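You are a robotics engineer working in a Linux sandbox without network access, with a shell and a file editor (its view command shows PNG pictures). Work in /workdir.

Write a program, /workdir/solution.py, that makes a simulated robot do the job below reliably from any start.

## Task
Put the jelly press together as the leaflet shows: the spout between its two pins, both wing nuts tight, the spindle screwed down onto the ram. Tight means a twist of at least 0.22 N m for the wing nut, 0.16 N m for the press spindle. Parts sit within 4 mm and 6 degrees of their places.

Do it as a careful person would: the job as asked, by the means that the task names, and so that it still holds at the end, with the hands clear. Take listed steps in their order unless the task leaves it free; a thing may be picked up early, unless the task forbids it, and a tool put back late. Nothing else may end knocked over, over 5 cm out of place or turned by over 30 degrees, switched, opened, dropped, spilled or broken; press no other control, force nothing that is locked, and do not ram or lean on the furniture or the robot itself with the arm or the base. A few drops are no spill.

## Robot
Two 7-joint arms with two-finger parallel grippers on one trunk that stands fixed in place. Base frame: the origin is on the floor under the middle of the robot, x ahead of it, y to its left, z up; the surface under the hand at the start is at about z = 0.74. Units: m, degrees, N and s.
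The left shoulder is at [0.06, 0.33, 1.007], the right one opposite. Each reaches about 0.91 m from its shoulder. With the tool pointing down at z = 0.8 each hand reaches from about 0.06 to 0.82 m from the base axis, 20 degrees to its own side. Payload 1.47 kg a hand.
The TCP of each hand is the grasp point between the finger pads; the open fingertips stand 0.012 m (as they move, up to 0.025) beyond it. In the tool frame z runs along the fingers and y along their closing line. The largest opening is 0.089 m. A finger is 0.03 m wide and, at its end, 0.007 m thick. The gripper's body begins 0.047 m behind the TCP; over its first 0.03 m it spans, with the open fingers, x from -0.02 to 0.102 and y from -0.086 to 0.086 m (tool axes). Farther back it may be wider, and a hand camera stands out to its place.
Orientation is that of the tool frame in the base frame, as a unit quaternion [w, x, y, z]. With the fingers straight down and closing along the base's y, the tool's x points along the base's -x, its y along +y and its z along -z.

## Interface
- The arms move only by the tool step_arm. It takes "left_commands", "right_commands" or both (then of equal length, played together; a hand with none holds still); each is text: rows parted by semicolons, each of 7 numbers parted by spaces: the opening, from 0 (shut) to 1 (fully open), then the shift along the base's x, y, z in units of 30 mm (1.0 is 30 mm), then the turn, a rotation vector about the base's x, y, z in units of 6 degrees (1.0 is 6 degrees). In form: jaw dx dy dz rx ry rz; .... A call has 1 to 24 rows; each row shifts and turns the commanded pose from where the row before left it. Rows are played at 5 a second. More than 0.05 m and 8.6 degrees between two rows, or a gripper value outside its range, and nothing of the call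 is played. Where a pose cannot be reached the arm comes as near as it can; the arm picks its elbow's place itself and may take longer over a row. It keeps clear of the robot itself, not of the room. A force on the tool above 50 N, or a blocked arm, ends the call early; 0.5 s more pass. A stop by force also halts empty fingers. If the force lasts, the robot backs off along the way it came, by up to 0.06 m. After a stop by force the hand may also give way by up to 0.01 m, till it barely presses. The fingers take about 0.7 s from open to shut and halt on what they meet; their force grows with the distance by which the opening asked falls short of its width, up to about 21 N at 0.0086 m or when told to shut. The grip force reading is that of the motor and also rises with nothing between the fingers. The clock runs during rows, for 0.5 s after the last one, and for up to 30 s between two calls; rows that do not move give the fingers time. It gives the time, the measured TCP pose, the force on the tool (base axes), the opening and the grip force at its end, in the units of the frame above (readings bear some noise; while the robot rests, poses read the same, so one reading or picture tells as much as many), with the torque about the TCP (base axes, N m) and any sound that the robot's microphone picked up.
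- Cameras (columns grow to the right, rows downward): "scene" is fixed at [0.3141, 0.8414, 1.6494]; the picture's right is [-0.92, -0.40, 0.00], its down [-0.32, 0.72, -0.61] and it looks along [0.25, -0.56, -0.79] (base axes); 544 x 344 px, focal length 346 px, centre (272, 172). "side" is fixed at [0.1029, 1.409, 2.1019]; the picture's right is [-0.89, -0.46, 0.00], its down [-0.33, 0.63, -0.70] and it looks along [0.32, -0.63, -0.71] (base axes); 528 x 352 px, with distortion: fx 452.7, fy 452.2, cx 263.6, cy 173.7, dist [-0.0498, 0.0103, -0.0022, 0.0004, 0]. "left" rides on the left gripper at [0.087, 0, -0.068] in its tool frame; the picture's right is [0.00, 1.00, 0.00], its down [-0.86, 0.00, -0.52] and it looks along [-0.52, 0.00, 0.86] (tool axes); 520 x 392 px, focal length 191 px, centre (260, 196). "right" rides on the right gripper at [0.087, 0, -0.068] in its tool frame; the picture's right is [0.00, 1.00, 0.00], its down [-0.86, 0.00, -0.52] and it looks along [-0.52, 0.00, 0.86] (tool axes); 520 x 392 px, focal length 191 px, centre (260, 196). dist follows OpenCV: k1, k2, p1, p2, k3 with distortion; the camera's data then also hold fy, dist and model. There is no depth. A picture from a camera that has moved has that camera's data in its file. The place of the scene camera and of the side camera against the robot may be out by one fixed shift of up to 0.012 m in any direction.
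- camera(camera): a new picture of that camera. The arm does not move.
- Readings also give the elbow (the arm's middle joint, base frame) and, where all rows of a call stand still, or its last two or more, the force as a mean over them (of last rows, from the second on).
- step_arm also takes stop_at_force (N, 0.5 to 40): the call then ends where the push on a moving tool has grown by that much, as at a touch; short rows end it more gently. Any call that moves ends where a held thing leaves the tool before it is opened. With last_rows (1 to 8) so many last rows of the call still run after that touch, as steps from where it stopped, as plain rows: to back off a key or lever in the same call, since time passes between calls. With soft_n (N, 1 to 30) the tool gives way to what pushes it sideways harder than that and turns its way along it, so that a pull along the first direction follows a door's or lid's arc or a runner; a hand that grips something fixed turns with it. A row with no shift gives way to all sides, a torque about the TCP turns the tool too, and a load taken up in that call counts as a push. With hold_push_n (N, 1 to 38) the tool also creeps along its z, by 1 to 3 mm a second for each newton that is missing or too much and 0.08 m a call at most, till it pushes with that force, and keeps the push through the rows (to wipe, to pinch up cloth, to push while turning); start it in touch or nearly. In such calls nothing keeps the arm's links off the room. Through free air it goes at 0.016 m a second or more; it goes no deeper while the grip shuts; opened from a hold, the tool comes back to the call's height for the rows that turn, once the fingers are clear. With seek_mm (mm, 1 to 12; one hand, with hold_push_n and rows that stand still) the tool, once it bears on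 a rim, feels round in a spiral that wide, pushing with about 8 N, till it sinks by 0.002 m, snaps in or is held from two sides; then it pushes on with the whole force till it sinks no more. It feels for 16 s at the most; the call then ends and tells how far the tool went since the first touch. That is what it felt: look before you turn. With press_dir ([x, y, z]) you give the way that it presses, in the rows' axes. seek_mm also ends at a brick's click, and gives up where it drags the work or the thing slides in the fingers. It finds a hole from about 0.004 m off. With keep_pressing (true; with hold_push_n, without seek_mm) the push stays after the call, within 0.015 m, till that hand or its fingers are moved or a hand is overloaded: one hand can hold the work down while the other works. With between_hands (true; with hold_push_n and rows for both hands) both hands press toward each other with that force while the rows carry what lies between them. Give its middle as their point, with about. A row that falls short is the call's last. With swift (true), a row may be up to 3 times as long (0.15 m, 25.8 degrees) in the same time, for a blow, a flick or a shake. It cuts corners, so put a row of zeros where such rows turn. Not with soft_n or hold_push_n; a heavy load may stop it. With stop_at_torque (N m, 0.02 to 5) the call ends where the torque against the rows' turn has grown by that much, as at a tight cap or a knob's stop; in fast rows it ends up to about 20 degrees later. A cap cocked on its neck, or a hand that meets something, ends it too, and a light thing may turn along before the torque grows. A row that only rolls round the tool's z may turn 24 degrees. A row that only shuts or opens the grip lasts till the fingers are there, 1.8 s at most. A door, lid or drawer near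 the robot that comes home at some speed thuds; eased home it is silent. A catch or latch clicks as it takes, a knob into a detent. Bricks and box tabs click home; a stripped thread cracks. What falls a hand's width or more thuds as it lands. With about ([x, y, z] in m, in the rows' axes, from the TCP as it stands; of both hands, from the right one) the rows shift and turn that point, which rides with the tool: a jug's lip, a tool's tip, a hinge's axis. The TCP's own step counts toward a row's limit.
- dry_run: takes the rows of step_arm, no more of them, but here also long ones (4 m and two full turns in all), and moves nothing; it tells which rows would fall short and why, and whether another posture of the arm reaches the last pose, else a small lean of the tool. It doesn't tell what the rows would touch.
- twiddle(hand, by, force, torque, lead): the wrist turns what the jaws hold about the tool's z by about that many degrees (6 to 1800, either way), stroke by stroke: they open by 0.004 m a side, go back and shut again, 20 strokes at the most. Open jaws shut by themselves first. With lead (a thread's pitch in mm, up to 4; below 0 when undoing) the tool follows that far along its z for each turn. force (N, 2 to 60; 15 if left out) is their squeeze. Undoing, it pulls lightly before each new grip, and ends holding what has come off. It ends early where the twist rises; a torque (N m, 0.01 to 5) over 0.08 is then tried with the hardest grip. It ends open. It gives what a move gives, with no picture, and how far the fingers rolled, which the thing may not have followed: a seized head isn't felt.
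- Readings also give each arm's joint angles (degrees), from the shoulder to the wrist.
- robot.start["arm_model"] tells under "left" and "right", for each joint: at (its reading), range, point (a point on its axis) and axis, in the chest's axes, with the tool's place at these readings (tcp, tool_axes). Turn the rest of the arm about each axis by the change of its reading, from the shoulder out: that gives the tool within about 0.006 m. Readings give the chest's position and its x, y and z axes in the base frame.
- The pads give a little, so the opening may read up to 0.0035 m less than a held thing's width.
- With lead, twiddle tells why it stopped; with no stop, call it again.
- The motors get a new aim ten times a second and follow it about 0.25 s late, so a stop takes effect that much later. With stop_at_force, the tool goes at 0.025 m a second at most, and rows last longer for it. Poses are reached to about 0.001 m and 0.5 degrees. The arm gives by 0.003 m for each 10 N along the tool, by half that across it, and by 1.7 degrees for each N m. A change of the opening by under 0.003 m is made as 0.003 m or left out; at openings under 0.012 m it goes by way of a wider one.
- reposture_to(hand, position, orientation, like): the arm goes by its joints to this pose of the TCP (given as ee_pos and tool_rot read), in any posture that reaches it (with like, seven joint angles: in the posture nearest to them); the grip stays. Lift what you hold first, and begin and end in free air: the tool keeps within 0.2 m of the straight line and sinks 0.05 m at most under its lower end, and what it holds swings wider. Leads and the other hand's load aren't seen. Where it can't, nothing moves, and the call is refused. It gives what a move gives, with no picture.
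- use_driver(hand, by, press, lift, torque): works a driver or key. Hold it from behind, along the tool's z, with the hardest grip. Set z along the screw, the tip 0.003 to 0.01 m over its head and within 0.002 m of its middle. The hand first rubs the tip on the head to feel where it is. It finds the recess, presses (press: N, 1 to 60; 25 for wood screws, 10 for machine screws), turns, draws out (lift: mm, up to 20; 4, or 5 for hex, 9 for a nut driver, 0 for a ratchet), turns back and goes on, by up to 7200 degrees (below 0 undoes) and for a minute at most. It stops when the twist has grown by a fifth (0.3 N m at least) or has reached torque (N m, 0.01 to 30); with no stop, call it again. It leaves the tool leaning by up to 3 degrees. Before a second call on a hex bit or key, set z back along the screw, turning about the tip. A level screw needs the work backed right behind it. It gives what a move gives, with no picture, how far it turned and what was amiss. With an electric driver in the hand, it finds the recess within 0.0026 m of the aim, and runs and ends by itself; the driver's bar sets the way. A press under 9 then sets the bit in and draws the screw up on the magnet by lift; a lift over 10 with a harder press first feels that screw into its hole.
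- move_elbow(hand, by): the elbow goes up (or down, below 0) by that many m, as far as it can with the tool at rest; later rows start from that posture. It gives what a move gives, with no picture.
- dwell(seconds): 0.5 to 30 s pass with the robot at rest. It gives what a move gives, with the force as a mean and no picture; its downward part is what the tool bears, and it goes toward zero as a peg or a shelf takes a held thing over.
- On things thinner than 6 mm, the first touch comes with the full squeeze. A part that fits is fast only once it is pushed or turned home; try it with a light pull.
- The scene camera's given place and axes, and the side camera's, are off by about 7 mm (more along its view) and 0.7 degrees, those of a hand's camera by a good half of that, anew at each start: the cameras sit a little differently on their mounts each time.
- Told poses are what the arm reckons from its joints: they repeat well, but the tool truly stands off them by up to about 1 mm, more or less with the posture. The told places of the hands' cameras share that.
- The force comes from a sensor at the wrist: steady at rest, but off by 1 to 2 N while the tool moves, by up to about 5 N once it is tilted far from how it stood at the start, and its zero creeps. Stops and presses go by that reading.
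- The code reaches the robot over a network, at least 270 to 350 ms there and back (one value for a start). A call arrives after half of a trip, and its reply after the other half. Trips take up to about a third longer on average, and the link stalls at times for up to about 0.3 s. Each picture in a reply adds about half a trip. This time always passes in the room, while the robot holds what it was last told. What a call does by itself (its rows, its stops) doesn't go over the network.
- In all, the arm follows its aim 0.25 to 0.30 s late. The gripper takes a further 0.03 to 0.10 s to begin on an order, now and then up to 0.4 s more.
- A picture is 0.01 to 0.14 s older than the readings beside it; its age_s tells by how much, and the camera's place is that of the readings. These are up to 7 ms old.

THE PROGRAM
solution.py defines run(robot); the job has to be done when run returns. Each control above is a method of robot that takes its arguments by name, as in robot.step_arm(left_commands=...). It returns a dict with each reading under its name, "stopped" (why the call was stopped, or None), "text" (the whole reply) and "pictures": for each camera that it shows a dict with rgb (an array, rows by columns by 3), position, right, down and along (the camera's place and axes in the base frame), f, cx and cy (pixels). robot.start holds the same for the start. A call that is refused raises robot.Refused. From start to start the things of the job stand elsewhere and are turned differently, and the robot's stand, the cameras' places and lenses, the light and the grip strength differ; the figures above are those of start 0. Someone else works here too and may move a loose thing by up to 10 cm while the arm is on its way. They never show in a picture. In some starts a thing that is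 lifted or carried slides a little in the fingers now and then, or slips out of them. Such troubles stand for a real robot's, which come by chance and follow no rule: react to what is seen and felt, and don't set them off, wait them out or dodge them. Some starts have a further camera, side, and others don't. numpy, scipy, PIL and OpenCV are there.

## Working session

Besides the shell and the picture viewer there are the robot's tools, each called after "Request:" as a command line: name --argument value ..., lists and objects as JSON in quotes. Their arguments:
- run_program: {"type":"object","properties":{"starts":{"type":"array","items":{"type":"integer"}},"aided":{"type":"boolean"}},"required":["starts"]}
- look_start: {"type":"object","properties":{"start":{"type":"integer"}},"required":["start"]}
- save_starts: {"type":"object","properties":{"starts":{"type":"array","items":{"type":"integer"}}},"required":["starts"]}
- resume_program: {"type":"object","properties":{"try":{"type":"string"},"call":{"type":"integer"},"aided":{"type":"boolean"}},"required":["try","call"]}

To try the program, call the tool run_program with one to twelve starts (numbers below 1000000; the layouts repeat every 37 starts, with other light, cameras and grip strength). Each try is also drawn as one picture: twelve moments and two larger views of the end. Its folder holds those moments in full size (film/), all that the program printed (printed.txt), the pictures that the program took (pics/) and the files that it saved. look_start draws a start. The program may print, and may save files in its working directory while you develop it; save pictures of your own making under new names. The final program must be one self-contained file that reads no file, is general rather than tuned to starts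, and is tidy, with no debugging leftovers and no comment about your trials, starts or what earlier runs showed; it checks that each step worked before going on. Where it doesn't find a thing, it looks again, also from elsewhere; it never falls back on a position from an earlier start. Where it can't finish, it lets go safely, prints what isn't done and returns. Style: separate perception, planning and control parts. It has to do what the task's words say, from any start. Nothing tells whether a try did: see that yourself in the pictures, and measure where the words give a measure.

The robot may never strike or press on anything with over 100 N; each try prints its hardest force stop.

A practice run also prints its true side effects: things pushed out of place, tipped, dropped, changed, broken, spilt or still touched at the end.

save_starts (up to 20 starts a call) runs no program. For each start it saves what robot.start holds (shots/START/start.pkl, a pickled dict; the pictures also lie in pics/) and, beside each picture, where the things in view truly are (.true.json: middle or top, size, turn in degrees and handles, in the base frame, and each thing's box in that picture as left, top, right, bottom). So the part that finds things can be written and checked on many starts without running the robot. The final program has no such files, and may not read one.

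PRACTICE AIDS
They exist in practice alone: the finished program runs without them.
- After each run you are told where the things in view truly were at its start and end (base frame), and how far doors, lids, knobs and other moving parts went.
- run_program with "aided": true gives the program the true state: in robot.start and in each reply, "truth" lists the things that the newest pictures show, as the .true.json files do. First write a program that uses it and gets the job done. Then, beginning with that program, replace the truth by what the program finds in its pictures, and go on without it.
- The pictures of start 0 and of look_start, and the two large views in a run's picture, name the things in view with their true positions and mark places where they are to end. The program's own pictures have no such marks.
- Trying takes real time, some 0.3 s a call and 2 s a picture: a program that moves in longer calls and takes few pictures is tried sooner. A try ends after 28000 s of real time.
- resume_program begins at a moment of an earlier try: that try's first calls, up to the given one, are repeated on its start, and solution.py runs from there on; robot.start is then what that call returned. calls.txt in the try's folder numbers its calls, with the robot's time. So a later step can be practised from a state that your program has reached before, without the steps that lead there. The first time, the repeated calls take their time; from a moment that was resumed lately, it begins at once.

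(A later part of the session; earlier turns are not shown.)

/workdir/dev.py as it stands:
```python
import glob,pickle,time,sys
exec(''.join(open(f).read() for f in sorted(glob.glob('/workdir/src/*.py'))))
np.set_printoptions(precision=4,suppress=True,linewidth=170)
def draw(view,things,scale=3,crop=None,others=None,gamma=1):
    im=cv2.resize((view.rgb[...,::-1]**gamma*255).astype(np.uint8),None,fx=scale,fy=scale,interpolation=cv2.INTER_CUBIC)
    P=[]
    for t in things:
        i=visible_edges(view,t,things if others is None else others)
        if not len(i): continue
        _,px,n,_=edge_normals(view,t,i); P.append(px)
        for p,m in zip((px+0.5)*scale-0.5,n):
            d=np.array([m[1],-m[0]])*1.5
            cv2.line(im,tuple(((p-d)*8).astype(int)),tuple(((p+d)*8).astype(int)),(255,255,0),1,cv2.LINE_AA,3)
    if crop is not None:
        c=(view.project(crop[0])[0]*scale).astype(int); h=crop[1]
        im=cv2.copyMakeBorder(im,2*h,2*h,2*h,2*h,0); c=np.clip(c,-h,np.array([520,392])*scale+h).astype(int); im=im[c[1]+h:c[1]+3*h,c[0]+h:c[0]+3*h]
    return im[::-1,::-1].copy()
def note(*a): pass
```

```bash
cd /workdir && cat src/h_arm.py src/i_hands.py
```

```text
# =============================================================================================
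# Control: one arm's motions and touches
# =============================================================================================


class Trouble(Exception):
    """The job can't go on; the text says why."""


class Setback(Trouble):
    """A step did not work out; the things that it names need a fresh look."""

    def __init__(self, text, *things):
        super().__init__(text)
        self.things = things


def read_pose(reply, hand):
    w, *axis = unit(reply[hand + "_tool_rot"])
    angle = wrap(2 * np.arctan2(norm(axis), w))
    return shift(*reply[hand + "_ee_pos"]) @ turn(unit(axis) * angle)


def step_between(start, end):
    return np.r_[origin(end) - origin(start), turn_vector(end @ inverse(start))]


STILL = np.zeros(6)


class Arm:
    """One arm with its gripper and camera."""

    def __init__(self, robot, hand):
        self.robot, self.hand = robot, hand
        chest = shift(*robot.start["chest position"])
        chest[:3, :3] = np.array(robot.start["chest axes"]).T
        self.chain = Chain(robot.start["arm_model"][hand], chest)
        self.lens, self.held, self.load, self.source = Lens(), None, None, None
        self.bias = np.zeros(3)
        self.read(robot.start)
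        self.jaw = self.opening

    def read(self, reply):
        self.reply = reply
        self.stand_at(shift(*self.bias) @ read_pose(reply, self.hand))
        self.joints = np.radians(reply[self.hand + "_joint angles"])
        self.opening = reply[self.hand + "_grip_width"]
        self.force = np.array(reply[self.hand + "_contact_force"])
        self.torque = np.array(reply[self.hand + "_ft_torque"])

    def stand_at(self, tool):
        self.tool = tool
        if self.held:
            self.held.pose = tool @ self.load.pose

    def hold(self, thing):
        """Take it that a thing, or nothing, now rides with the tool."""
        self.held = thing
        self.load = thing and Load(thing.shape, inverse(self.tool) @ thing.pose)

    def rows(self, steps, **options):
        """Play steps, each a shift and a rotation vector; tell why they were stopped, if so."""
        text = "; ".join(" ".join(f"{value:.4f}" for value in (
            np.clip(self.jaw / WIDEST, 0, 1), *step[:3] / 0.03, *step[3:] / (6 * DEG)))
            for step in np.reshape(steps, (-1, 6)))
        try:
            self.read(self.robot.step_arm(**{self.hand + "_commands": text}, **options))
        except self.robot.Refused as refusal:
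            raise Setback(f"a move of the {self.hand} arm was refused: {refusal}") from None
        stopped, thing = self.reply["stopped"], self.held
        if thing and (self.opening < 0.8 * MM or "left the tool" in str(stopped)):
            self.hold(None)
            raise Setback(f"the {thing.kind} slipped out of the fingers", thing)
        return stopped

    def travel(self, poses, **options):
        """Go through poses in free air."""
        while poses:
            chunk, poses = [self.tool] + poses[:22], poses[22:]
            steps = [step_between(a, b) for a, b in zip(chunk, chunk[1:])]
            stopped = self.rows(steps + [STILL] * (not poses), **options)
            distance, angle = apart(self.tool, chunk[-1])
            if stopped or distance > 0.008 or angle > 3 * DEG:
                raise Setback(f"the {self.hand} arm did not arrive ({stopped or 'fell short'})")

    def nudge(self, step, pace=0.02, **options):
        """Shift and turn by a step, in rows no longer than the pace, and come to rest."""
        step = np.r_[step, STILL][:6]
        count = int(np.clip(np.ceil(max(norm(step[:3]) / pace, norm(step[3:]) / (4 * DEG))), 1, 22))
        return self.rows([step / count] * count + [STILL] * 2, **options)

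    def move(self, goal, pace=0.02, **options):
        return self.nudge(step_between(self.tool, goal), pace, **options)

    def roll(self, angle, pace=22 * DEG, **options):
        """Turn about the tool's own axis; above 0 is the way in which a screw goes in."""
        count = int(np.clip(np.ceil(abs(angle) / pace), 1, 21))
        return self.rows([np.r_[0, 0, 0, self.tool[:3, 2] * angle / count]] * count + [STILL] * 3,
                         **options)

    def reposture(self, joints):
        """Go by the joints to another posture with the same pose of the tool."""
        try:
            self.read(self.robot.reposture_to(
                hand=self.hand, position=self.reply[self.hand + "_ee_pos"],
                orientation=self.reply[self.hand + "_tool_rot"], like=np.degrees(joints).tolist()))
        except self.robot.Refused:
            self.read(self.robot.move_elbow(hand=self.hand, by=0.2))

    def set_jaw(self, opening):
        self.jaw = opening
        self.rows([STILL] * 3)

    def look(self):
        """A picture; from here on the tool's pose is reckoned as its camera tells it."""
        picture = self.robot.camera(camera=self.hand)["pictures"][self.hand]
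        view = View(picture, self.lens, self.opening)
        self.bias = self.bias + origin(view.tool) - origin(self.tool)
        self.stand_at(view.tool)
        return view


# =============================================================================================
# Control: looking, taking and putting
# =============================================================================================


# Offsets to try when a part doesn't go in, in units of its clearance.
FEELERS = [np.zeros(2)] + [radius * heading(angle * DEG)[:2] for radius, angles in (
    (1, (90, 270, 0, 180)), (1.5, (45, 135, 225, 315)), (2, (0, 180, 90, 270)),
    (2.5, (30, 150, 210, 330)), (3, (0, 180, 90, 270, 60, 120, 240, 300))) for angle in angles]


class Hands:
    """Both arms, at work among the things of a world."""

    def __init__(self, robot):
        self.world = World()
        self.arms = {hand: Arm(robot, hand) for hand in HANDS}
        self.chains = {hand: arm.chain for hand, arm in self.arms.items()}
        self.planner = Planner(self.world, self.chains)
        self.parked = set()

    def room(self, arm, *without):
        return self.planner.room(arm.held, *without, balls=arm.chain.balls(arm.joints)[:7])

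    def route(self, arm, goal):
        return find_route(arm.chain, arm.joints, arm.tool, goal, self.room(arm),
                          max(arm.opening, arm.jaw), arm.load)

    def go(self, arm, goal, stay_above=False):
        route = self.route(arm, goal)
        if route is None:
            raise Setback(f"the {arm.hand} hand finds no clear way")
        arm.travel(route.across)
        if not stay_above:
            arm.travel(route.down, stop_at_force=10)

    def relax(self, arm):
        """Set an empty hand upright and undo the roll that the upper arm has gathered."""
        if not arm.held and lean_of(arm.tool) > 30 * DEG:
            upright = tool_pose(origin(arm.tool), azimuth(arm.chain.shoulder - origin(arm.tool)))
            routes = (self.route(arm, arm.chain.pulled_in(raised(upright, height)))
                      for height in (0.04, 0.08, 0.14, 0.2))
            for route in itertools.islice(filter(None, routes), 1):
                arm.travel(route.across)
        if not arm.held and abs(arm.joints[2]) > 35 * DEG:
            high = raised(arm.tool, max(SURVEY_HEIGHT - arm.tool[2, 3], 0))
            route = self.route(arm, arm.chain.pulled_in(high))
            if route:
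                arm.travel(route.across)
                joints = arm.chain.elbow_up(arm.tool)
                if joints is not None:
                    arm.reposture(joints)
                    note("relaxed", arm.hand, np.degrees(arm.joints).round())

    def park(self, arm):
        if arm.hand not in self.parked:
            self.relax(arm)
            self.go(arm, parking(arm.chain))
            self.relax(arm)
            self.parked.add(arm.hand)

    def use(self, hand):
        """One arm, with the other out of its way."""
        for other in self.arms.values():
            if other.hand != hand:
                self.park(other)
        self.parked.discard(hand)
        return self.arms[hand]

    def tour(self, stops):
        """Pictures from some hands and poses, in a handy order."""
        def detour(stop):
            hand, tool = stop
            return 9 * (hand in self.parked) + np.dot(apart(self.arms[hand].tool, tool), (1, 0.2))

        views, stops = [], list(stops)
        while stops:
            hand, tool = stops.pop(np.argmin([detour(stop) for stop in stops]))
            arm = self.use(hand)
            self.relax(arm)
            arm.jaw = arm.jaw if arm.held else WIDEST
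            route = self.route(arm, tool)
            if route:
                arm.travel(route.across + route.down)
                views.append(arm.look())
        return views

    def look_round(self, point, height, count, hands=HANDS):
        chains = {hand: self.chains[hand] for hand in hands}
        return self.tour(views_round(chains, self.planner.room(), point, height, count))

    def survey(self, views):
        """Pictures that, with the given ones, show all of the table that is within reach."""
        for count in (6, 9):
            outline = self.world.outline = table_outline(views)
            if outline is None:
                raise Trouble("the table is not in sight")
            cells = grid(outline.min(0), outline.max(0), 0.04)
            near = np.min([norm(cells - chain.shoulder) for chain in self.chains.values()], 0) < 0.97
            cells = cells[near & (depth_inside(outline, cells) > 0)]
            views = views + self.tour(next_views(self.chains, views, cells, outline, count, 0.012))
        self.world.outline = table_outline(views)
        return views

    def look(self, arm):
        """A picture, against which the pose of a held part is checked."""
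        view = arm.look()
        if arm.held:
            self.world.check_in_hand(arm.held, view)
            arm.hold(arm.held)
        return view

    def choose(self, transfers):
        """The first of some transfers for which the arm finds its way; or None."""
        for arm in self.arms.values():
            self.relax(arm)
        barred = set()
        untried = (pair for pair in transfers if (pair[0].hand, id(pair[0].grip)) not in barred)
        for take, seat in itertools.islice(untried, 12):
            arm, tool = self.arms[take.hand], take.thing.pose @ take.grip.closing
            load = Load(take.thing.shape, inverse(take.grip.pose))
            room = self.room(arm, take.thing)
            there = find_route(arm.chain, arm.joints, arm.tool, tool, room, take.opening)
            carrying = tipping(take.thing.kind, take.grip.pose)[-1] @ take.grip.pose
            start = tool @ inverse(take.grip.pose) @ carrying
            goal = raised(seat.pose, seat.entry + 4 * MM) @ carrying
            if not there:
                barred.add((take.hand, id(take.grip)))
            elif find_route(arm.chain, there.joints, start, goal, room, take.grip.width, load):
                return take, seat
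            note("no route for", take.hand, take.thing.kind, "there" if not there else "on", origin(tool), yaw_and_lean(tool)[0] / DEG, lean_of(tool) / DEG)
        return None

    def take(self, take):
        """Pick a thing up and lift it clear of what it rested on."""
        arm, thing, grip = self.use(take.hand), take.thing, take.grip
        note("TAKE", take.hand, thing.kind, thing.middle, "tilt", round(tilt_of(thing.pose) / DEG), "lean", round(lean_of(thing.pose @ grip.closing) / DEG), "width", grip.width, "opening", take.opening)
        arm.jaw = take.opening
        above = thing.cloud[:, 2].max() + 0.012 - lowest(thing.pose @ grip.closing, take.opening)
        spread = FLAT if lying(thing) else freedom(thing)
        for stay_above, leniency in ((True, 0.6), (False, 0.35)):
            goal = arm.chain.pulled_in(raised(thing.pose @ grip.closing, above))
            self.go(arm, goal, stay_above)
            if not self.world.confirm(thing, self.look(arm), spread, leniency):
                raise Setback(f"the {thing.kind} is not where it was", thing)
        arm.source = thing.pose
        arm.move(arm.chain.pulled_in(raised(thing.pose @ grip.closing, above - 0.004)))
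        if self.close_on(arm, thing, grip) and self.lift(arm, thing):
            self.look(arm)
            return arm
        arm.set_jaw(take.opening)
        arm.move(arm.chain.pulled_in(raised(arm.tool, above)), 0.008)
        raise Setback(f"the {thing.kind} was not gripped well", thing)

    def close_on(self, arm, thing, grip):
        """Lower the fingers round a thing and shut them; tell whether they hold it as planned.

        On low parts the fingertips go down till they touch, and at first shut only a little.
        """
        goal, is_pan = thing.pose @ grip.closing, thing.kind == "pan"
        clearance = lowest(goal, grip.width) - thing.cloud[:, 2].min()
        arm.move(goal, 0.005, stop_at_force=4)
        short = origin(arm.tool) - origin(goal)
        if norm(short[:2]) > 2.5 * MM or short[2] > (9 if is_pan else 2.5) * MM:
            return False
        if is_pan or (thing.kind in SMALL and -MM < clearance < 3.5 * MM):
            arm.set_jaw(min(arm.jaw, grip.width + 7 * MM))
            if not arm.nudge(-Z * 4 * MM, MM, stop_at_force=2):
                note("NO TOUCH")
            goal = raised(goal, (arm.tool[2, 3] - goal[2, 3]) * is_pan)
            arm.set_jaw(max(grip.width - 7 * MM, 0))
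            if arm.opening < grip.width - 5 * MM:
                return False
        arm.set_jaw(0)
        centring = carry(inverse(arm.tool), origin(goal))[1]
        thing.pose = goal @ shift(y=-centring) @ inverse(grip.pose)
        return max(0.55 * grip.width - 3 * MM, 0.8 * MM) < arm.opening < grip.width + 3.5 * MM

    def lift(self, arm, thing):
        """Lift a gripped thing a little; tell whether it came freely."""
        start, grip = arm.tool, inverse(thing.pose) @ arm.tool
        arm.hold(thing)
        arm.travel([thing.pose @ tip @ grip for tip in tipping(thing.kind, grip)[1:]])
        if not arm.move(arm.chain.pulled_in(raised(arm.tool, 0.03)), 0.005, stop_at_force=8):
            return True
        arm.move(start, 0.005, stop_at_force=20)
        arm.hold(None)
        return False

    def aim(self, arm, seat, height):
        """The tool's pose at which its load stands at a height over a seat."""
        return raised(seat.pose, height) @ inverse(arm.load.pose)

    def sight(self, arm, seat):
        """Fit the load and the seat's base to one picture; the yoke hides too much of its base."""
        view, kind = self.look(arm), arm.held.kind
        if seat.base and kind == "washer":
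            self.world.sight_studs([view], 3.5 * MM)
        elif seat.base and kind != "yoke":
            spread = ROUND if seat.base.kind == "stand" else FLAT
            if not self.world.confirm(seat.base, view, spread + UPWARD):
                raise Setback(f"the {seat.base.kind} is not where it was", seat.base)
        note("   off", carry(inverse(seat.pose), origin(arm.held.pose)) / MM, turn_vector(inverse(seat.pose) @ arm.held.pose) / DEG)

    def hover(self, arm, seat):
        """Bring the load to just over the place where it may first touch its seat."""
        *levelling, seat = map(seat.turned, tipping(arm.held.kind, inverse(arm.load.pose)))
        self.go(arm, self.aim(arm, seat, seat.entry + 8 * MM), stay_above=True)
        self.sight(arm, seat)
        for height in (20 * MM, 4 * MM):
            for _ in range(3):
                goal = self.aim(arm, seat, seat.entry + height)
                rise = max(arm.tool[2, 3] - goal[2, 3], 0)
                arm.move(arm.chain.pulled_in(raised(goal, rise)))
                if not arm.move(arm.chain.pulled_in(goal), 0.005, stop_at_force=4):
                    break
                arm.nudge(Z * 15 * MM)
                self.sight(arm, seat)
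            else:
                raise Setback(f"something is in the way of the {arm.held.kind}", seat.base)
            self.sight(arm, seat)
        arm.move(self.aim(arm, seat, seat.entry + 4 * MM), stop_at_force=4)
        arm.travel([self.aim(arm, step, seat.entry + 4 * MM) for step in reversed(levelling)])

    def put(self, arm, seat):
        """Bring the load onto a seat and let it go."""
        self.hover(arm, seat)
        if not (self.start_thread if seat.twist else self.feel_in)(arm, seat):
            clear = raised(arm.tool, seat.entry + 0.02)
            arm.move(arm.chain.pulled_in(clear), 0.005, stop_at_force=15)
            self.look(arm)
            raise Setback(f"the {arm.held.kind} does not go in", seat.base)
        self.let_go(arm)

    def feel_in(self, arm, seat):
        """Lower the load, feeling for the way in with light touches; tell whether it went in."""
        def height():
            return arm.held.pose[2, 3] - seat.pose[2, 3] - seat.release

        over = self.aim(arm, seat, seat.entry + 3 * MM)
        beyond = 0 if seat.base and seat.release else seat.release + 4 * MM
        for offset in FEELERS:
            if any(offset):
                arm.nudge(Z * 2.5 * MM)
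                arm.move(raised(over, arm.tool[2, 3] - over[2, 3]) @ shift(*offset * 0.7 * MM))
            arm.nudge(-Z * (height() + beyond), 0.0015, stop_at_force=4)
            note("LEFT", height() / MM)
            if seat.entry == seat.release or height() < (seat.entry - seat.release) / 2:
                return True
        return False

    def start_thread(self, arm, seat):
        """Set the load on its thread and turn it; tell whether it then stands a light pull."""
        down = (-Z).tolist()
        for again in (False, True, True):
            if again:
                self.hover(arm, seat)
            arm.nudge(-Z * 14 * MM, 0.001, stop_at_force=3)
            note("LEFT", (arm.held.pose[2, 3] - seat.pose[2, 3]) / MM)
            if arm.held.pose[2, 3] > seat.pose[2, 3]:
                arm.rows([STILL] * 3, hold_push_n=6, seek_mm=4, press_dir=down)
            arm.nudge(np.r_[0, 0, 0, -Z * seat.twist], hold_push_n=4, press_dir=down,
                      about=(origin(arm.held.pose) - origin(arm.tool)).tolist())
            height = arm.tool[2, 3]
            arm.nudge(Z * 6 * MM, 0.001, stop_at_force=7)
            if arm.tool[2, 3] < height + 1.5 * MM:
                return True
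        return False

    def tighten(self, thing, seat):
        """Turn a threaded part, stroke by stroke, till it is home and takes its twist."""
        thread, tight = THREADS[thing.kind], False

        def stance(chain, wrist):
            point = carry(thing.pose, thread.height * Z)
            return driving_pose(chain, point, azimuth(point - chain.shoulder) + np.pi + wrist)

        def left():
            return thing.pose[2, 3] - seat.pose[2, 3] + thread.travel

        arm = self.use(min(HANDS, key=lambda hand: norm(thing.middle - self.chains[hand].shoulder)))
        wrist = yaw_of(thing.pose) - azimuth(thing.middle - arm.chain.shoulder)
        period = 2 * np.pi / KINDS[thing.kind].symmetry
        wrist = thread.stroke / 2 - (thread.stroke / 2 - wrist + 25 * DEG) % period + 25 * DEG
        if stance(arm.chain, wrist) is None:
            raise Trouble(f"the {thing.kind} is out of reach")
        self.relax(arm)
        arm.jaw = thread.back
        self.go(arm, raised(stance(arm.chain, wrist), 0.022))
        while left() > -2 * thread.pitch:
            if arm.move(stance(arm.chain, wrist), 0.005, stop_at_force=8):
                break
            arm.set_jaw(thread.drive)
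            tight = self.stroke(arm, -thread.stroke / 2, thread.twist)
            turned = wrist - arm.chain.wrist_angle(arm.tool) - thread.play
            thing.pose = thing.pose @ place(0, 0, -thread.pitch * turned / (2 * np.pi), -turned)
            arm.set_jaw(thread.back)
            if tight or turned < 30 * DEG:
                break
            wrist = thread.stroke / 2
            arm.roll(-thread.stroke)
        arm.move(arm.chain.pulled_in(raised(arm.tool, 0.035)), 0.008)
        note("TIGHT", thing.kind, tight, left() / MM)
        if not tight or left() > 0.3 * thread.travel:
            raise Setback(f"the {thing.kind} is not tight", thing)

    def stroke(self, arm, end, twist):
        """Roll on to a wrist angle, slowly once it gets stiff; tell whether the twist is held."""
        def left():
            return arm.chain.wrist_angle(arm.tool) - end

        if not arm.roll(left(), 12 * DEG, stop_at_torque=0.12) and arm.torque[2] < twist:
            return False
        for _ in range(int(left() / (4 * DEG)) + 1):
            arm.roll(4 * DEG, 2 * DEG)
            note("twist", arm.torque[2], arm.opening / MM, arm.chain.wrist_angle(arm.tool) / DEG)
            if all(arm.torque[2] > twist and not arm.rows([STILL]) for _ in range(3)):
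                return True
        return False

    def put_back(self, arm):
        """Put a load back where it came from, or else down on what is under it."""
        if not arm.held and arm.jaw < arm.opening - 3 * MM:
            arm.set_jaw(arm.opening + 9 * MM)
        with contextlib.suppress(Setback):
            if arm.held:
                self.put(arm, Seat(None, arm.source, 25 * MM))
        with contextlib.suppress(Setback):
            if arm.held:
                depth = lowest(arm.tool, arm.opening, arm.load) - TABLE + 4 * MM
                arm.nudge(-Z * depth, 0.005, stop_at_force=4)
                self.let_go(arm)

    def let_go(self, arm):
        thing = arm.held
        arm.hold(None)
        arm.set_jaw(max(arm.opening + 9 * MM, 0.013))
        above = thing.cloud[:, 2].max() + 0.01 - lowest(arm.tool, arm.opening)
        arm.move(arm.chain.pulled_in(raised(arm.tool, max(above, 0.01))), 0.008)
```

```bash
cd /workdir && cat devtail.py build.sh off.py t50.py exp_hoop.py t27.py sm.sh lg.sh ctx.sh
```

```text
import os, pickle, time
np.set_printoptions(precision=3, suppress=True, linewidth=200)
_log = open("log.txt", "w"); _calls = [0]; _t0 = time.process_time()
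def note(*a):
    _log.write("[%d %.0fs] " % (_calls[0], time.process_time() - _t0) + " ".join("%.3f" % x if isinstance(x, float) else str(x) for x in a).replace("np.float64", "").replace("array", "") + "\n"); _log.flush()

class Spy:
    def __init__(self, robot, start=None): self._r = robot; self.start = start or robot.start; self.Refused = robot.Refused
    def __getattr__(self, n):
        f = getattr(self._r, n)
        def g(**k):
            flush(); _calls[0] += 1
            try: r = f(**k)
            except Exception as e:
                note("   !", n, repr(e)[:300]); _calls[0] -= 1; raise
            if n != "camera":
                h = k.get("hand") or ("left" if "left_commands" in k else "right")
                o = {a: b for a, b in k.items() if "commands" not in a and a != "hand"}
                rows = np.array([x.split() for x in k.get(h + "_commands", "0 0 0 0 0 0 0").split(";")], float)
                extra = [l for l in r["text"].split("\n") if "sound" in l.lower() or n != "step_arm" and ":" not in l]
                note("   .", h[0], n if n != "step_arm" else "%dx%s" % (len(rows), (rows.sum(0)[1:] * [30, 30, 30, 6, 6, 6]).round(1)), o or "", "p", (np.array(r[h + "_ee_pos"]) * 1e3).round(1), "F", r[h + "_contact_force"], "T", r[h + "_ft_torque"], "w%.1f g%.0f" % (r[h + "_grip_width"] * 1e3, r[h + "_grasp_force"]), r["stopped"] or "", extra or "")
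                self.last = {a: b for a, b in r.items() if a != "pictures"}; self.last_call = _calls[0]
            if n == "camera": self.truth = r.get("truth")
            return r
        return g

def checkpoint(job, label):
    spy = job.arms["left"].robot
    st = dict(start={**{k: v for k, v in spy.start.items() if k != "pictures"}, **spy.last}, outline=job.world.outline, parked=set(job.parked),
              things=[(t.kind, t.pose, t.fitted, t.shape.solids if t.kind == "clutter" else None) for t in job.world.things],
              arms={h: (a.lens.error, a.jaw) for h, a in job.arms.items()}, bias={h: a.bias for h, a in job.arms.items()},
              held={h: (job.world.things.index(a.held), a.load.pose) for h, a in job.arms.items() if a.held})
    pickle.dump(st, open("ck_%d.pkl" % _calls[0], "wb")); note("CHECKPOINT", label)

def restore(robot, run, call):
    st = pickle.load(open("/workdir/runs/%s/ck_%d.pkl" % (run, call), "rb")); _calls[0] = call
    spy = Spy(robot, st["start"]); spy.last = st["start"]
    job = Job(spy); job.world.outline = st["outline"]; job.parked = st["parked"]
    for k, p, f, s in st["things"]:
        t = Thing(k, p, Shape(s, 6 * MM) if s else None); t.fitted = f; job.world.things.append(t)
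    for h, (e, j) in st["arms"].items(): job.arms[h].lens.error, job.arms[h].jaw = e, j
    for h, b in st.get("bias", {}).items(): job.arms[h].bias = b; job.arms[h].read(st["start"])
    for h, (i, p) in st.get("held", {}).items(): a = job.arms[h]; a.held = job.world.things[i]; a.load = Load(a.held.shape, p)
    return job

_look = Arm.look
_pending = []
def flush():
    for n, d, w in _pending:
        d["after"] = [(t.kind, t.pose) for t in w.things if t.kind != "clutter"]; pickle.dump(d, open("v_%d.pkl" % n, "wb"))
    _pending.clear()
def look(self):
    v = _look(self); w = self.dev_world
    tr = getattr(self.robot, "truth", None)
    if tr and self.held:
        t = self.held; tr = tr["things"] if isinstance(tr, dict) else tr
        c = [x for x in tr if t.kind in x["name"].split()[-1]]
        if c:
            x = min(c, key=lambda x: norm(np.array(x["centre"]) - t.middle))
            note("      truth-belief(tool axes)", t.kind, ((np.array(x["centre"]) - t.middle) @ self.tool[:3, :3] / MM).round(1), "tilt", x["tilt"], round(tilt_of(t.pose) / DEG, 1))
    _pending.append((_calls[0], dict(hand=self.hand, opening=self.opening, lens=self.lens.error, told=v.told, focal=v.focal, centre=v.centre, png=cv2.imencode('.png', (v.rgb[..., ::-1] * 255).round().astype(np.uint8))[1],
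                     things=[(t.kind, t.pose) for t in w.things if t.kind != "clutter"]), w))
    return v
Arm.look = look
_init = Job.__init__
def init(self, robot):
    _init(self, robot)
    for a in self.arms.values(): a.dev_world = self.world
Job.__init__ = init
def resumed(job):
    job.begin = lambda start: None
    print("undone:", job.work(None))
_run = run
def run(robot):
    try:
        import warnings; warnings.simplefilter("ignore")
        if "experiment" in globals(): return experiment(robot)
        if RESUME: return resumed(restore(robot, *RESUME))
        _run(Spy(robot))
    finally: flush()
#!/bin/bash
# build.sh [run call] ; EXP=file adds an experiment
cd /workdir; cat src/*.py devtail.py > solution.py
if [ -n "$1" ]; then echo "RESUME=('$1',$2)" >> solution.py; else echo "RESUME=None" >> solution.py; fi
[ -n "$EXP" ] && cat $EXP >> solution.py
python -m pyflakes solution.py 2>/dev/null | grep -v "redefinition\|imported but" | head; python -m py_compile solution.py
"""offline restore of a checkpoint"""
import os,sys
os.makedirs('/tmp/off',exist_ok=True); os.chdir('/tmp/off')
import glob
exec(''.join(open(f).read() for f in sorted(glob.glob('/workdir/src/*.py')))+open('/workdir/devtail.py').read())
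def note(*a): print(" ".join("%.3f" % x if isinstance(x, float) else str(x) for x in a).replace("np.float64", "").replace("array", ""))
class Fake:
    Refused=Exception; start=None
def load(run,call):
    run=os.path.basename(sorted(glob.glob('/workdir/runs/%s*'%run))[0])
    return restore(Fake(),run,call)
def getview(run,c):
    d=sorted(glob.glob('/workdir/runs/%s*'%run))[0]; m=pickle.load(open(f'{d}/v_{c}.pkl','rb'))
    L=Lens(); L.error=m['lens']; t=m['told']
    return View(dict(rgb=cv2.imdecode(m['png'],1)[...,::-1],f=m['focal'],cx=m['centre'][0]+.5,cy=m['centre'][1]+.5,right=t[:3,0],down=t[:3,1],along=t[:3,2],position=t[:3,3]),L,m['opening'])
def getviews(run,a,b):
    d=sorted(glob.glob('/workdir/runs/%s*'%run))[0]
    return [getview(run,c) for c in range(a,b+1) if os.path.exists(f'{d}/v_{c}.pkl')]
exec(open('/workdir/off.py').read())
j=load('042_start358',449); W=j.world; h,=W.every('hoop'); vs=getviews('045_start358',450,460); print(len(vs))
t=time.process_time(); print(W.refit_hoop(h,vs),h.middle,azimuth(h.pose[:3,2])/DEG,time.process_time()-t)
ring,=W.every('ring')
for s in W.every('stave'):
    out=unit((s.middle-ring.middle)*(1,1,0)); o=W.besides(s); a=merit(s,vs,o)
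    r,v=best_fit([s.moved(turned_about(origin(s.pose),np.cross(out,Z)*k*DEG)@s.pose) for k in (0,2,4)],vs,o,LOOSE/10)
    note(azimuth(out)/DEG,a,v,tilt_of(r.pose)/DEG,(r.middle-s.middle)/MM,[round(merit(r,[x],o),2) for x in vs])
j.transfer=lambda take,seat: print("TRANSFER",take.hand,take.thing.kind,take.thing.middle,take.grip.width,origin(take.grip.pose),origin(seat.pose)) or setattr(j,'last',(take,seat))
j.relax=lambda arm: None
t=time.process_time(); j.free(W.every('hoop')[0]); print(time.process_time()-t)
take,seat=j.last; take.thing.pose=seat.pose
t=time.process_time(); j.free(W.every('hoop')[0]); print(time.process_time()-t)
def experiment(robot):
    job = restore(robot, RUN, CALL)
    real = job.advance
    def adv(kind):
        if kind == "ram": raise Trouble("enough")
        return real(kind)
    job.advance = adv
    job.clear_away = lambda: None
    resumed(job)
RUN, CALL = "042_start358", 425
"""offline planner dry run on the survey bed"""
from sv2 import *
import dev
S=pickle.load(open('shots/0/start.pkl','rb'))
class R: start=S
def desc(tag,take,seat): 
    th=take.thing; return '[%s %s %s w%.0f/%.0f lean%.0f,%.0f%s%s]'%(tag,th.kind[:3],take.hand[0],take.grip.width*1e3,take.opening*1e3,lean_of(th.pose@take.grip.closing)/DEG,lean_of(seat.pose@take.grip.pose)/DEG,' tilt%.0f'%(tilt_of(seat.pose)/DEG) if tilt_of(seat.pose)>0.05 else '',' lev' if apart(take.grip.pose,take.grip.closing)[1]>0.01 else '')
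for n in (list(map(int,sys.argv[2:])) or range(37))[int(sys.argv[1])::2]:
    H=Job(R()); W=H.world; W.outline=world(bed(n),cks(bed(n))[0])[0].outline
    W.things=[Thing(k,p,Shape(s,6*MM) if s else None) for k,p,s in pickle.load(open('/tmp/w%d.pkl'%n,'rb'))]
    W.things=[t for t in W.things if t.kind!='clutter' or t.shape.high[2]>TABLE+0.05]
    for a in H.arms.values():
        side=np.sign(a.chain.shoulder[1]); r=H.route(a,tool_pose((0.3, side * 0.55, SURVEY_HEIGHT + 0.02), side * 130 * DEG)); a.joints=r.joints; a.tool=a.chain.forward(r.joints)[0]
    H.relax=lambda a: None
    for a in H.arms.values(): a.joints=a.chain.elbow_up(a.tool)
    relays=0; out=[]; t0=time.time()
    if W.missing('washer'): W.things.append(Thing('washer',W.every('board')[0].pose@shift(0.0055,0,0.016)))
    for kind in ORDER[1:]:
        for k in range(len(W.every(kind))):
            for tries in range(4):
                plan=H.plan(kind)
                if not plan or tries==3:
                    out.append('FAIL %s %d'%(kind,k)); pickle.dump([(t.kind,t.pose,t.fitted,t.shape.solids if t.kind=='clutter' else None) for t in W.things],open('/tmp/f%d%s.pkl'%(n,kind),'wb')); th=W.loose(kind)[0]; th.pose=H.planner.next_seat(kind)[0].pose; th.fitted=True; break
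                take,seat=plan; th=take.thing
                if lying(th) or (not seat.base and tries) or seat.base and lean_of(seat.pose@take.grip.pose)>0.05: out.append(desc('put' if seat.base else 'relay',take,seat))
                if not seat.base: relays+=1
                th.pose=seat.pose
                if seat.base: th.fitted=True; break
                th.pose=set_down(th)
    print(n,'R%d'%relays,' '.join(out),'%.0fs'%(time.time()-t0),flush=True)
#!/bin/bash
# sm.sh run [pattern]
for r in /workdir/runs/$1*; do echo "== $(basename $r) $(tail -1 $r/calls.txt)"; grep -E "${2:-SEATED|LOST|TROUBLE|MOVED|NOT CONF|RELAY|found nut}" $r/log.txt | sed 's/ [0-9]*s\]/]/; s/  */ /g; s/\[ /[/g' | python3 -c "
import sys,re
for l in sys.stdin: print(re.sub(r'(\d\.\d\d)\d+',r'\1',l.rstrip())[:${3:-120}])"; done
#!/bin/bash
# lg.sh run from to
awk -v a=$2 -v b=$3 '{n=substr($1,2)+0} n>=a && n<=b' $(ls -d /workdir/runs/$1* | head -1)/log.txt | sed 's/ [0-9]*s\]/]/; s/  */ /g; s/\[ /[/g' | cut -c1-${4:-170}
#!/bin/bash
# ctx.sh run pattern before after [nth] [width] [filter-out]
n=$(grep -E "$2" $(ls -d /workdir/runs/$1* | head -1)/log.txt | sed -n "${5:-1}p" | sed 's/\[\([0-9]*\) .*/\1/')
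/workdir/lg.sh $1 $((n-$3)) $((n+$4)) 400 | grep -vE "relaxed|CHECKP${7:+|$7}" | sed "s/{'stop_at_force': \([0-9]*\)}/s\1/; s/stopped in row \([0-9]*\).*/STOP\1/; s/, / /g" | python3 -c "
import sys,re
for l in sys.stdin: print(re.sub(r'(\d\.\d\d\d)\d+',r'\1',l.rstrip()).replace('-0. ','0 ').replace('0. ','0 ')[:${6:-125}])"
```

```bash
cd /workdir && export OMP_NUM_THREADS=1 && ls /tmp/w*.pkl | wc -l && (timeout 560 python t27.py 0 > a.log 2>&1 & timeout 560 python t27.py 1 > b.log 2>&1; wait) ; sort -n a.log b.log | cut -c1-260
```

```text
37
0 R6 [put hoo l w7/29 lean45,45] [put was l w22/36 lean20,20] [put nut l w45/67 lean20,20] [relay nut r w45/67 lean10,52 tilt36] [put spi l w52/74 lean45,45] 19s
1 R6 [put hoo l w7/29 lean45,45] [relay nut r w45/67 lean37,25 tilt36] [put spi l w52/74 lean20,20] 18s
2 R6 [put hoo r w7/29 lean45,45] [relay nut r w45/67 lean10,52 tilt36] [relay spi r w53/75 lean45,45 tilt90] [put spi l w53/75 lean55,35] 17s
3 R4 [put hoo l w7/29 lean45,45] [relay nut l w45/67 lean10,52 tilt36] [put spi l w52/74 lean20,20] 20s
4 R6 [put hoo l w7/29 lean45,45] [relay nut l w45/67 lean20,48 tilt36] [put spi r w53/75 lean35,55] 23s
5 R3 [put hoo l w7/29 lean45,45] [relay nut l w45/59 lean45,17 tilt36] [put spi l w52/74 lean10,10] 18s
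6 R6 [relay sta l w12/26 lean35,55] [put hoo l w7/29 lean45,45] [relay nut r w45/67 lean10,52 tilt36] [relay spi r w53/75 lean10,10 tilt90] [put spi l w53/75 lean45,45] 19s
7 R3 [put hoo l w7/29 lean45,45] 15s
8 R9 [relay sta l w12/26 lean0,0 tilt90] [relay sta l w12/34 lean45,45] [put hoo r w7/29 lean45,45] [relay spi r w15/37 lean10,10 tilt90] [put spi l w53/75 lean55,35] 25s
9 R9 [put hoo l w7/29 lean45,45] [relay nut r w22/44 lean10,13 tilt98 lev] [relay nut r w45/67 lean10,52 tilt36] [put spi r w52/74 lean20,20] 32s
10 R6 [relay sta l w12/26 lean1,0 tilt90] [relay sta l w12/34 lean55,35] [put hoo l w7/29 lean45,45] [relay spi r w53/75 lean35,35 tilt90] [put spi l w53/75 lean55,35] 30s
11 R6 [put hoo l w7/29 lean45,45] [relay nut r w45/67 lean20,56 tilt24] [relay nut r w45/67 lean13,18 tilt98] [relay nut r w45/67 lean10,52 tilt36] 42s
12 R4 [put hoo r w7/29 lean45,45] [put spi r w52/74 lean20,20] 15s
13 R3 [put hoo l w7/29 lean45,45] [put spi l w52/74 lean10,10] 14s
14 R3 [put hoo l w7/29 lean45,45] 15s
15 R5 [put hoo l w7/29 lean45,45] [relay nut l w45/67 lean14,50 tilt36] [put spi r w53/75 lean35,55] 23s
16 R9 [put hoo l w7/29 lean45,45] [relay nut r w45/67 lean20,21 tilt98] [relay nut r w45/67 lean10,52 tilt36] [put spi r w52/74 lean35,35] 24s
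17 R5 [put hoo r w7/29 lean45,45] [put was l w22/44 lean20,20] [put nut l w3/25 lean20,20] [relay spi r w15/37 lean20,20 tilt90] [put spi l w53/75 lean55,35] 25s
18 R9 [put hoo l w7/29 lean45,45] [relay nut l w45/59 lean10,52 tilt36] [relay nut l w45/67 lean10,52 tilt36] [put spi l w52/74 lean20,20] 27s
19 R1 [put hoo l w7/29 lean45,45] [put was l w22/44 lean10,10] [put nut l w3/25 lean10,10] [put spi r w53/75 lean45,45] 15s
20 R2 [put hoo l w7/29 lean45,45] [put spi r w52/74 lean10,10] 16s
21 R4 [put hoo l w7/29 lean45,45] [put nut l w3/25 lean10,10] [relay nut l w45/59 lean35,27 tilt36] [put spi l w52/74 lean20,20] 22s
22 R8 [put hoo l w7/29 lean45,45] [put spi r w53/75 lean35,55] 22s
23 R8 [put pan l w6/28 lean10,10] [relay sta r w31/45 lean1,0 tilt90] [relay sta r w31/53 lean35,55] [put hoo r w7/29 lean45,45] [relay spi r w15/37 lean45,45 tilt90] [put spi l w53/75 lean35,55] 29s
24 R5 [put hoo l w7/29 lean45,45] [relay nut l w45/67 lean10,52 tilt36] [relay nut l w45/67 lean10,52 tilt36] [put spi l w52/74 lean10,10] 26s
25 R2 [put hoo l w7/29 lean45,45] [put spi l w52/74 lean20,20] 15s
26 R5 [relay sta l w12/34 lean35,55] [put hoo l w7/29 lean45,45] [put was l w22/44 lean10,10] [put nut l w3/25 lean10,10] [relay spi r w53/75 lean0,0 tilt90] [put spi l w53/75 lean55,35] 18s
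27 R6 [put pan l w6/28 lean20,20] [put sta l w31/53 lean10,10] [put sta l w6/28 lean10,10] [put hoo l w7/29 lean45,45] [put was r w22/44 lean10,10] [put nut l w3/25 lean10,10] [put spi r w52/74 lean35,35] 30s
28 R5 [put hoo l w7/29 lean45,45] [relay spi r w12/34 lean10,10 tilt90] [put spi l w53/75 lean45,45] 19s
29 R2 [put hoo l w7/29 lean45,45] [put spi r w53/75 lean35,55] 15s
30 R4 [put hoo l w7/29 lean45,45] [relay spi r w53/75 lean20,20 tilt90] [put spi l w53/75 lean35,55] 14s
31 R4 [put hoo l w7/29 lean45,45] [relay nut l w45/67 lean10,52 tilt36] [put spi l w52/74 lean20,20] 16s
32 R5 [relay sta l w31/53 lean55,50] [put hoo l w7/29 lean45,45] [put spi l w53/58 lean45,45] 16s
33 R3 [relay sta r w12/34 lean45,45] [put hoo l w7/29 lean45,45] [relay nut l w45/67 lean10,52 tilt36] [put spi r w52/74 lean10,10] 18s
34 R5 [relay sta r w27/41 lean35,54 lev] [put hoo r w7/29 lean45,45] [put spi r w53/75 lean35,55] 17s
35 R4 [put pan l w6/28 lean10,10] [put hoo l w7/29 lean45,45] [relay nut r w45/67 lean13,53 tilt36] [put spi r w52/74 lean35,55 lev] 18s
36 R6 [relay sta r w31/39 lean45,45] [put hoo r w7/29 lean45,45] [relay nut l w45/67 lean10,52 tilt36] [relay spi r w15/37 lean0,0 tilt90] [put spi l w53/75 lean55,35] 19s
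```

```bash
cd /workdir && ./build.sh && cp -r src src_ctx13 && tail -2 solution.py
```

```text
    finally: flush()
RESUME=None
```

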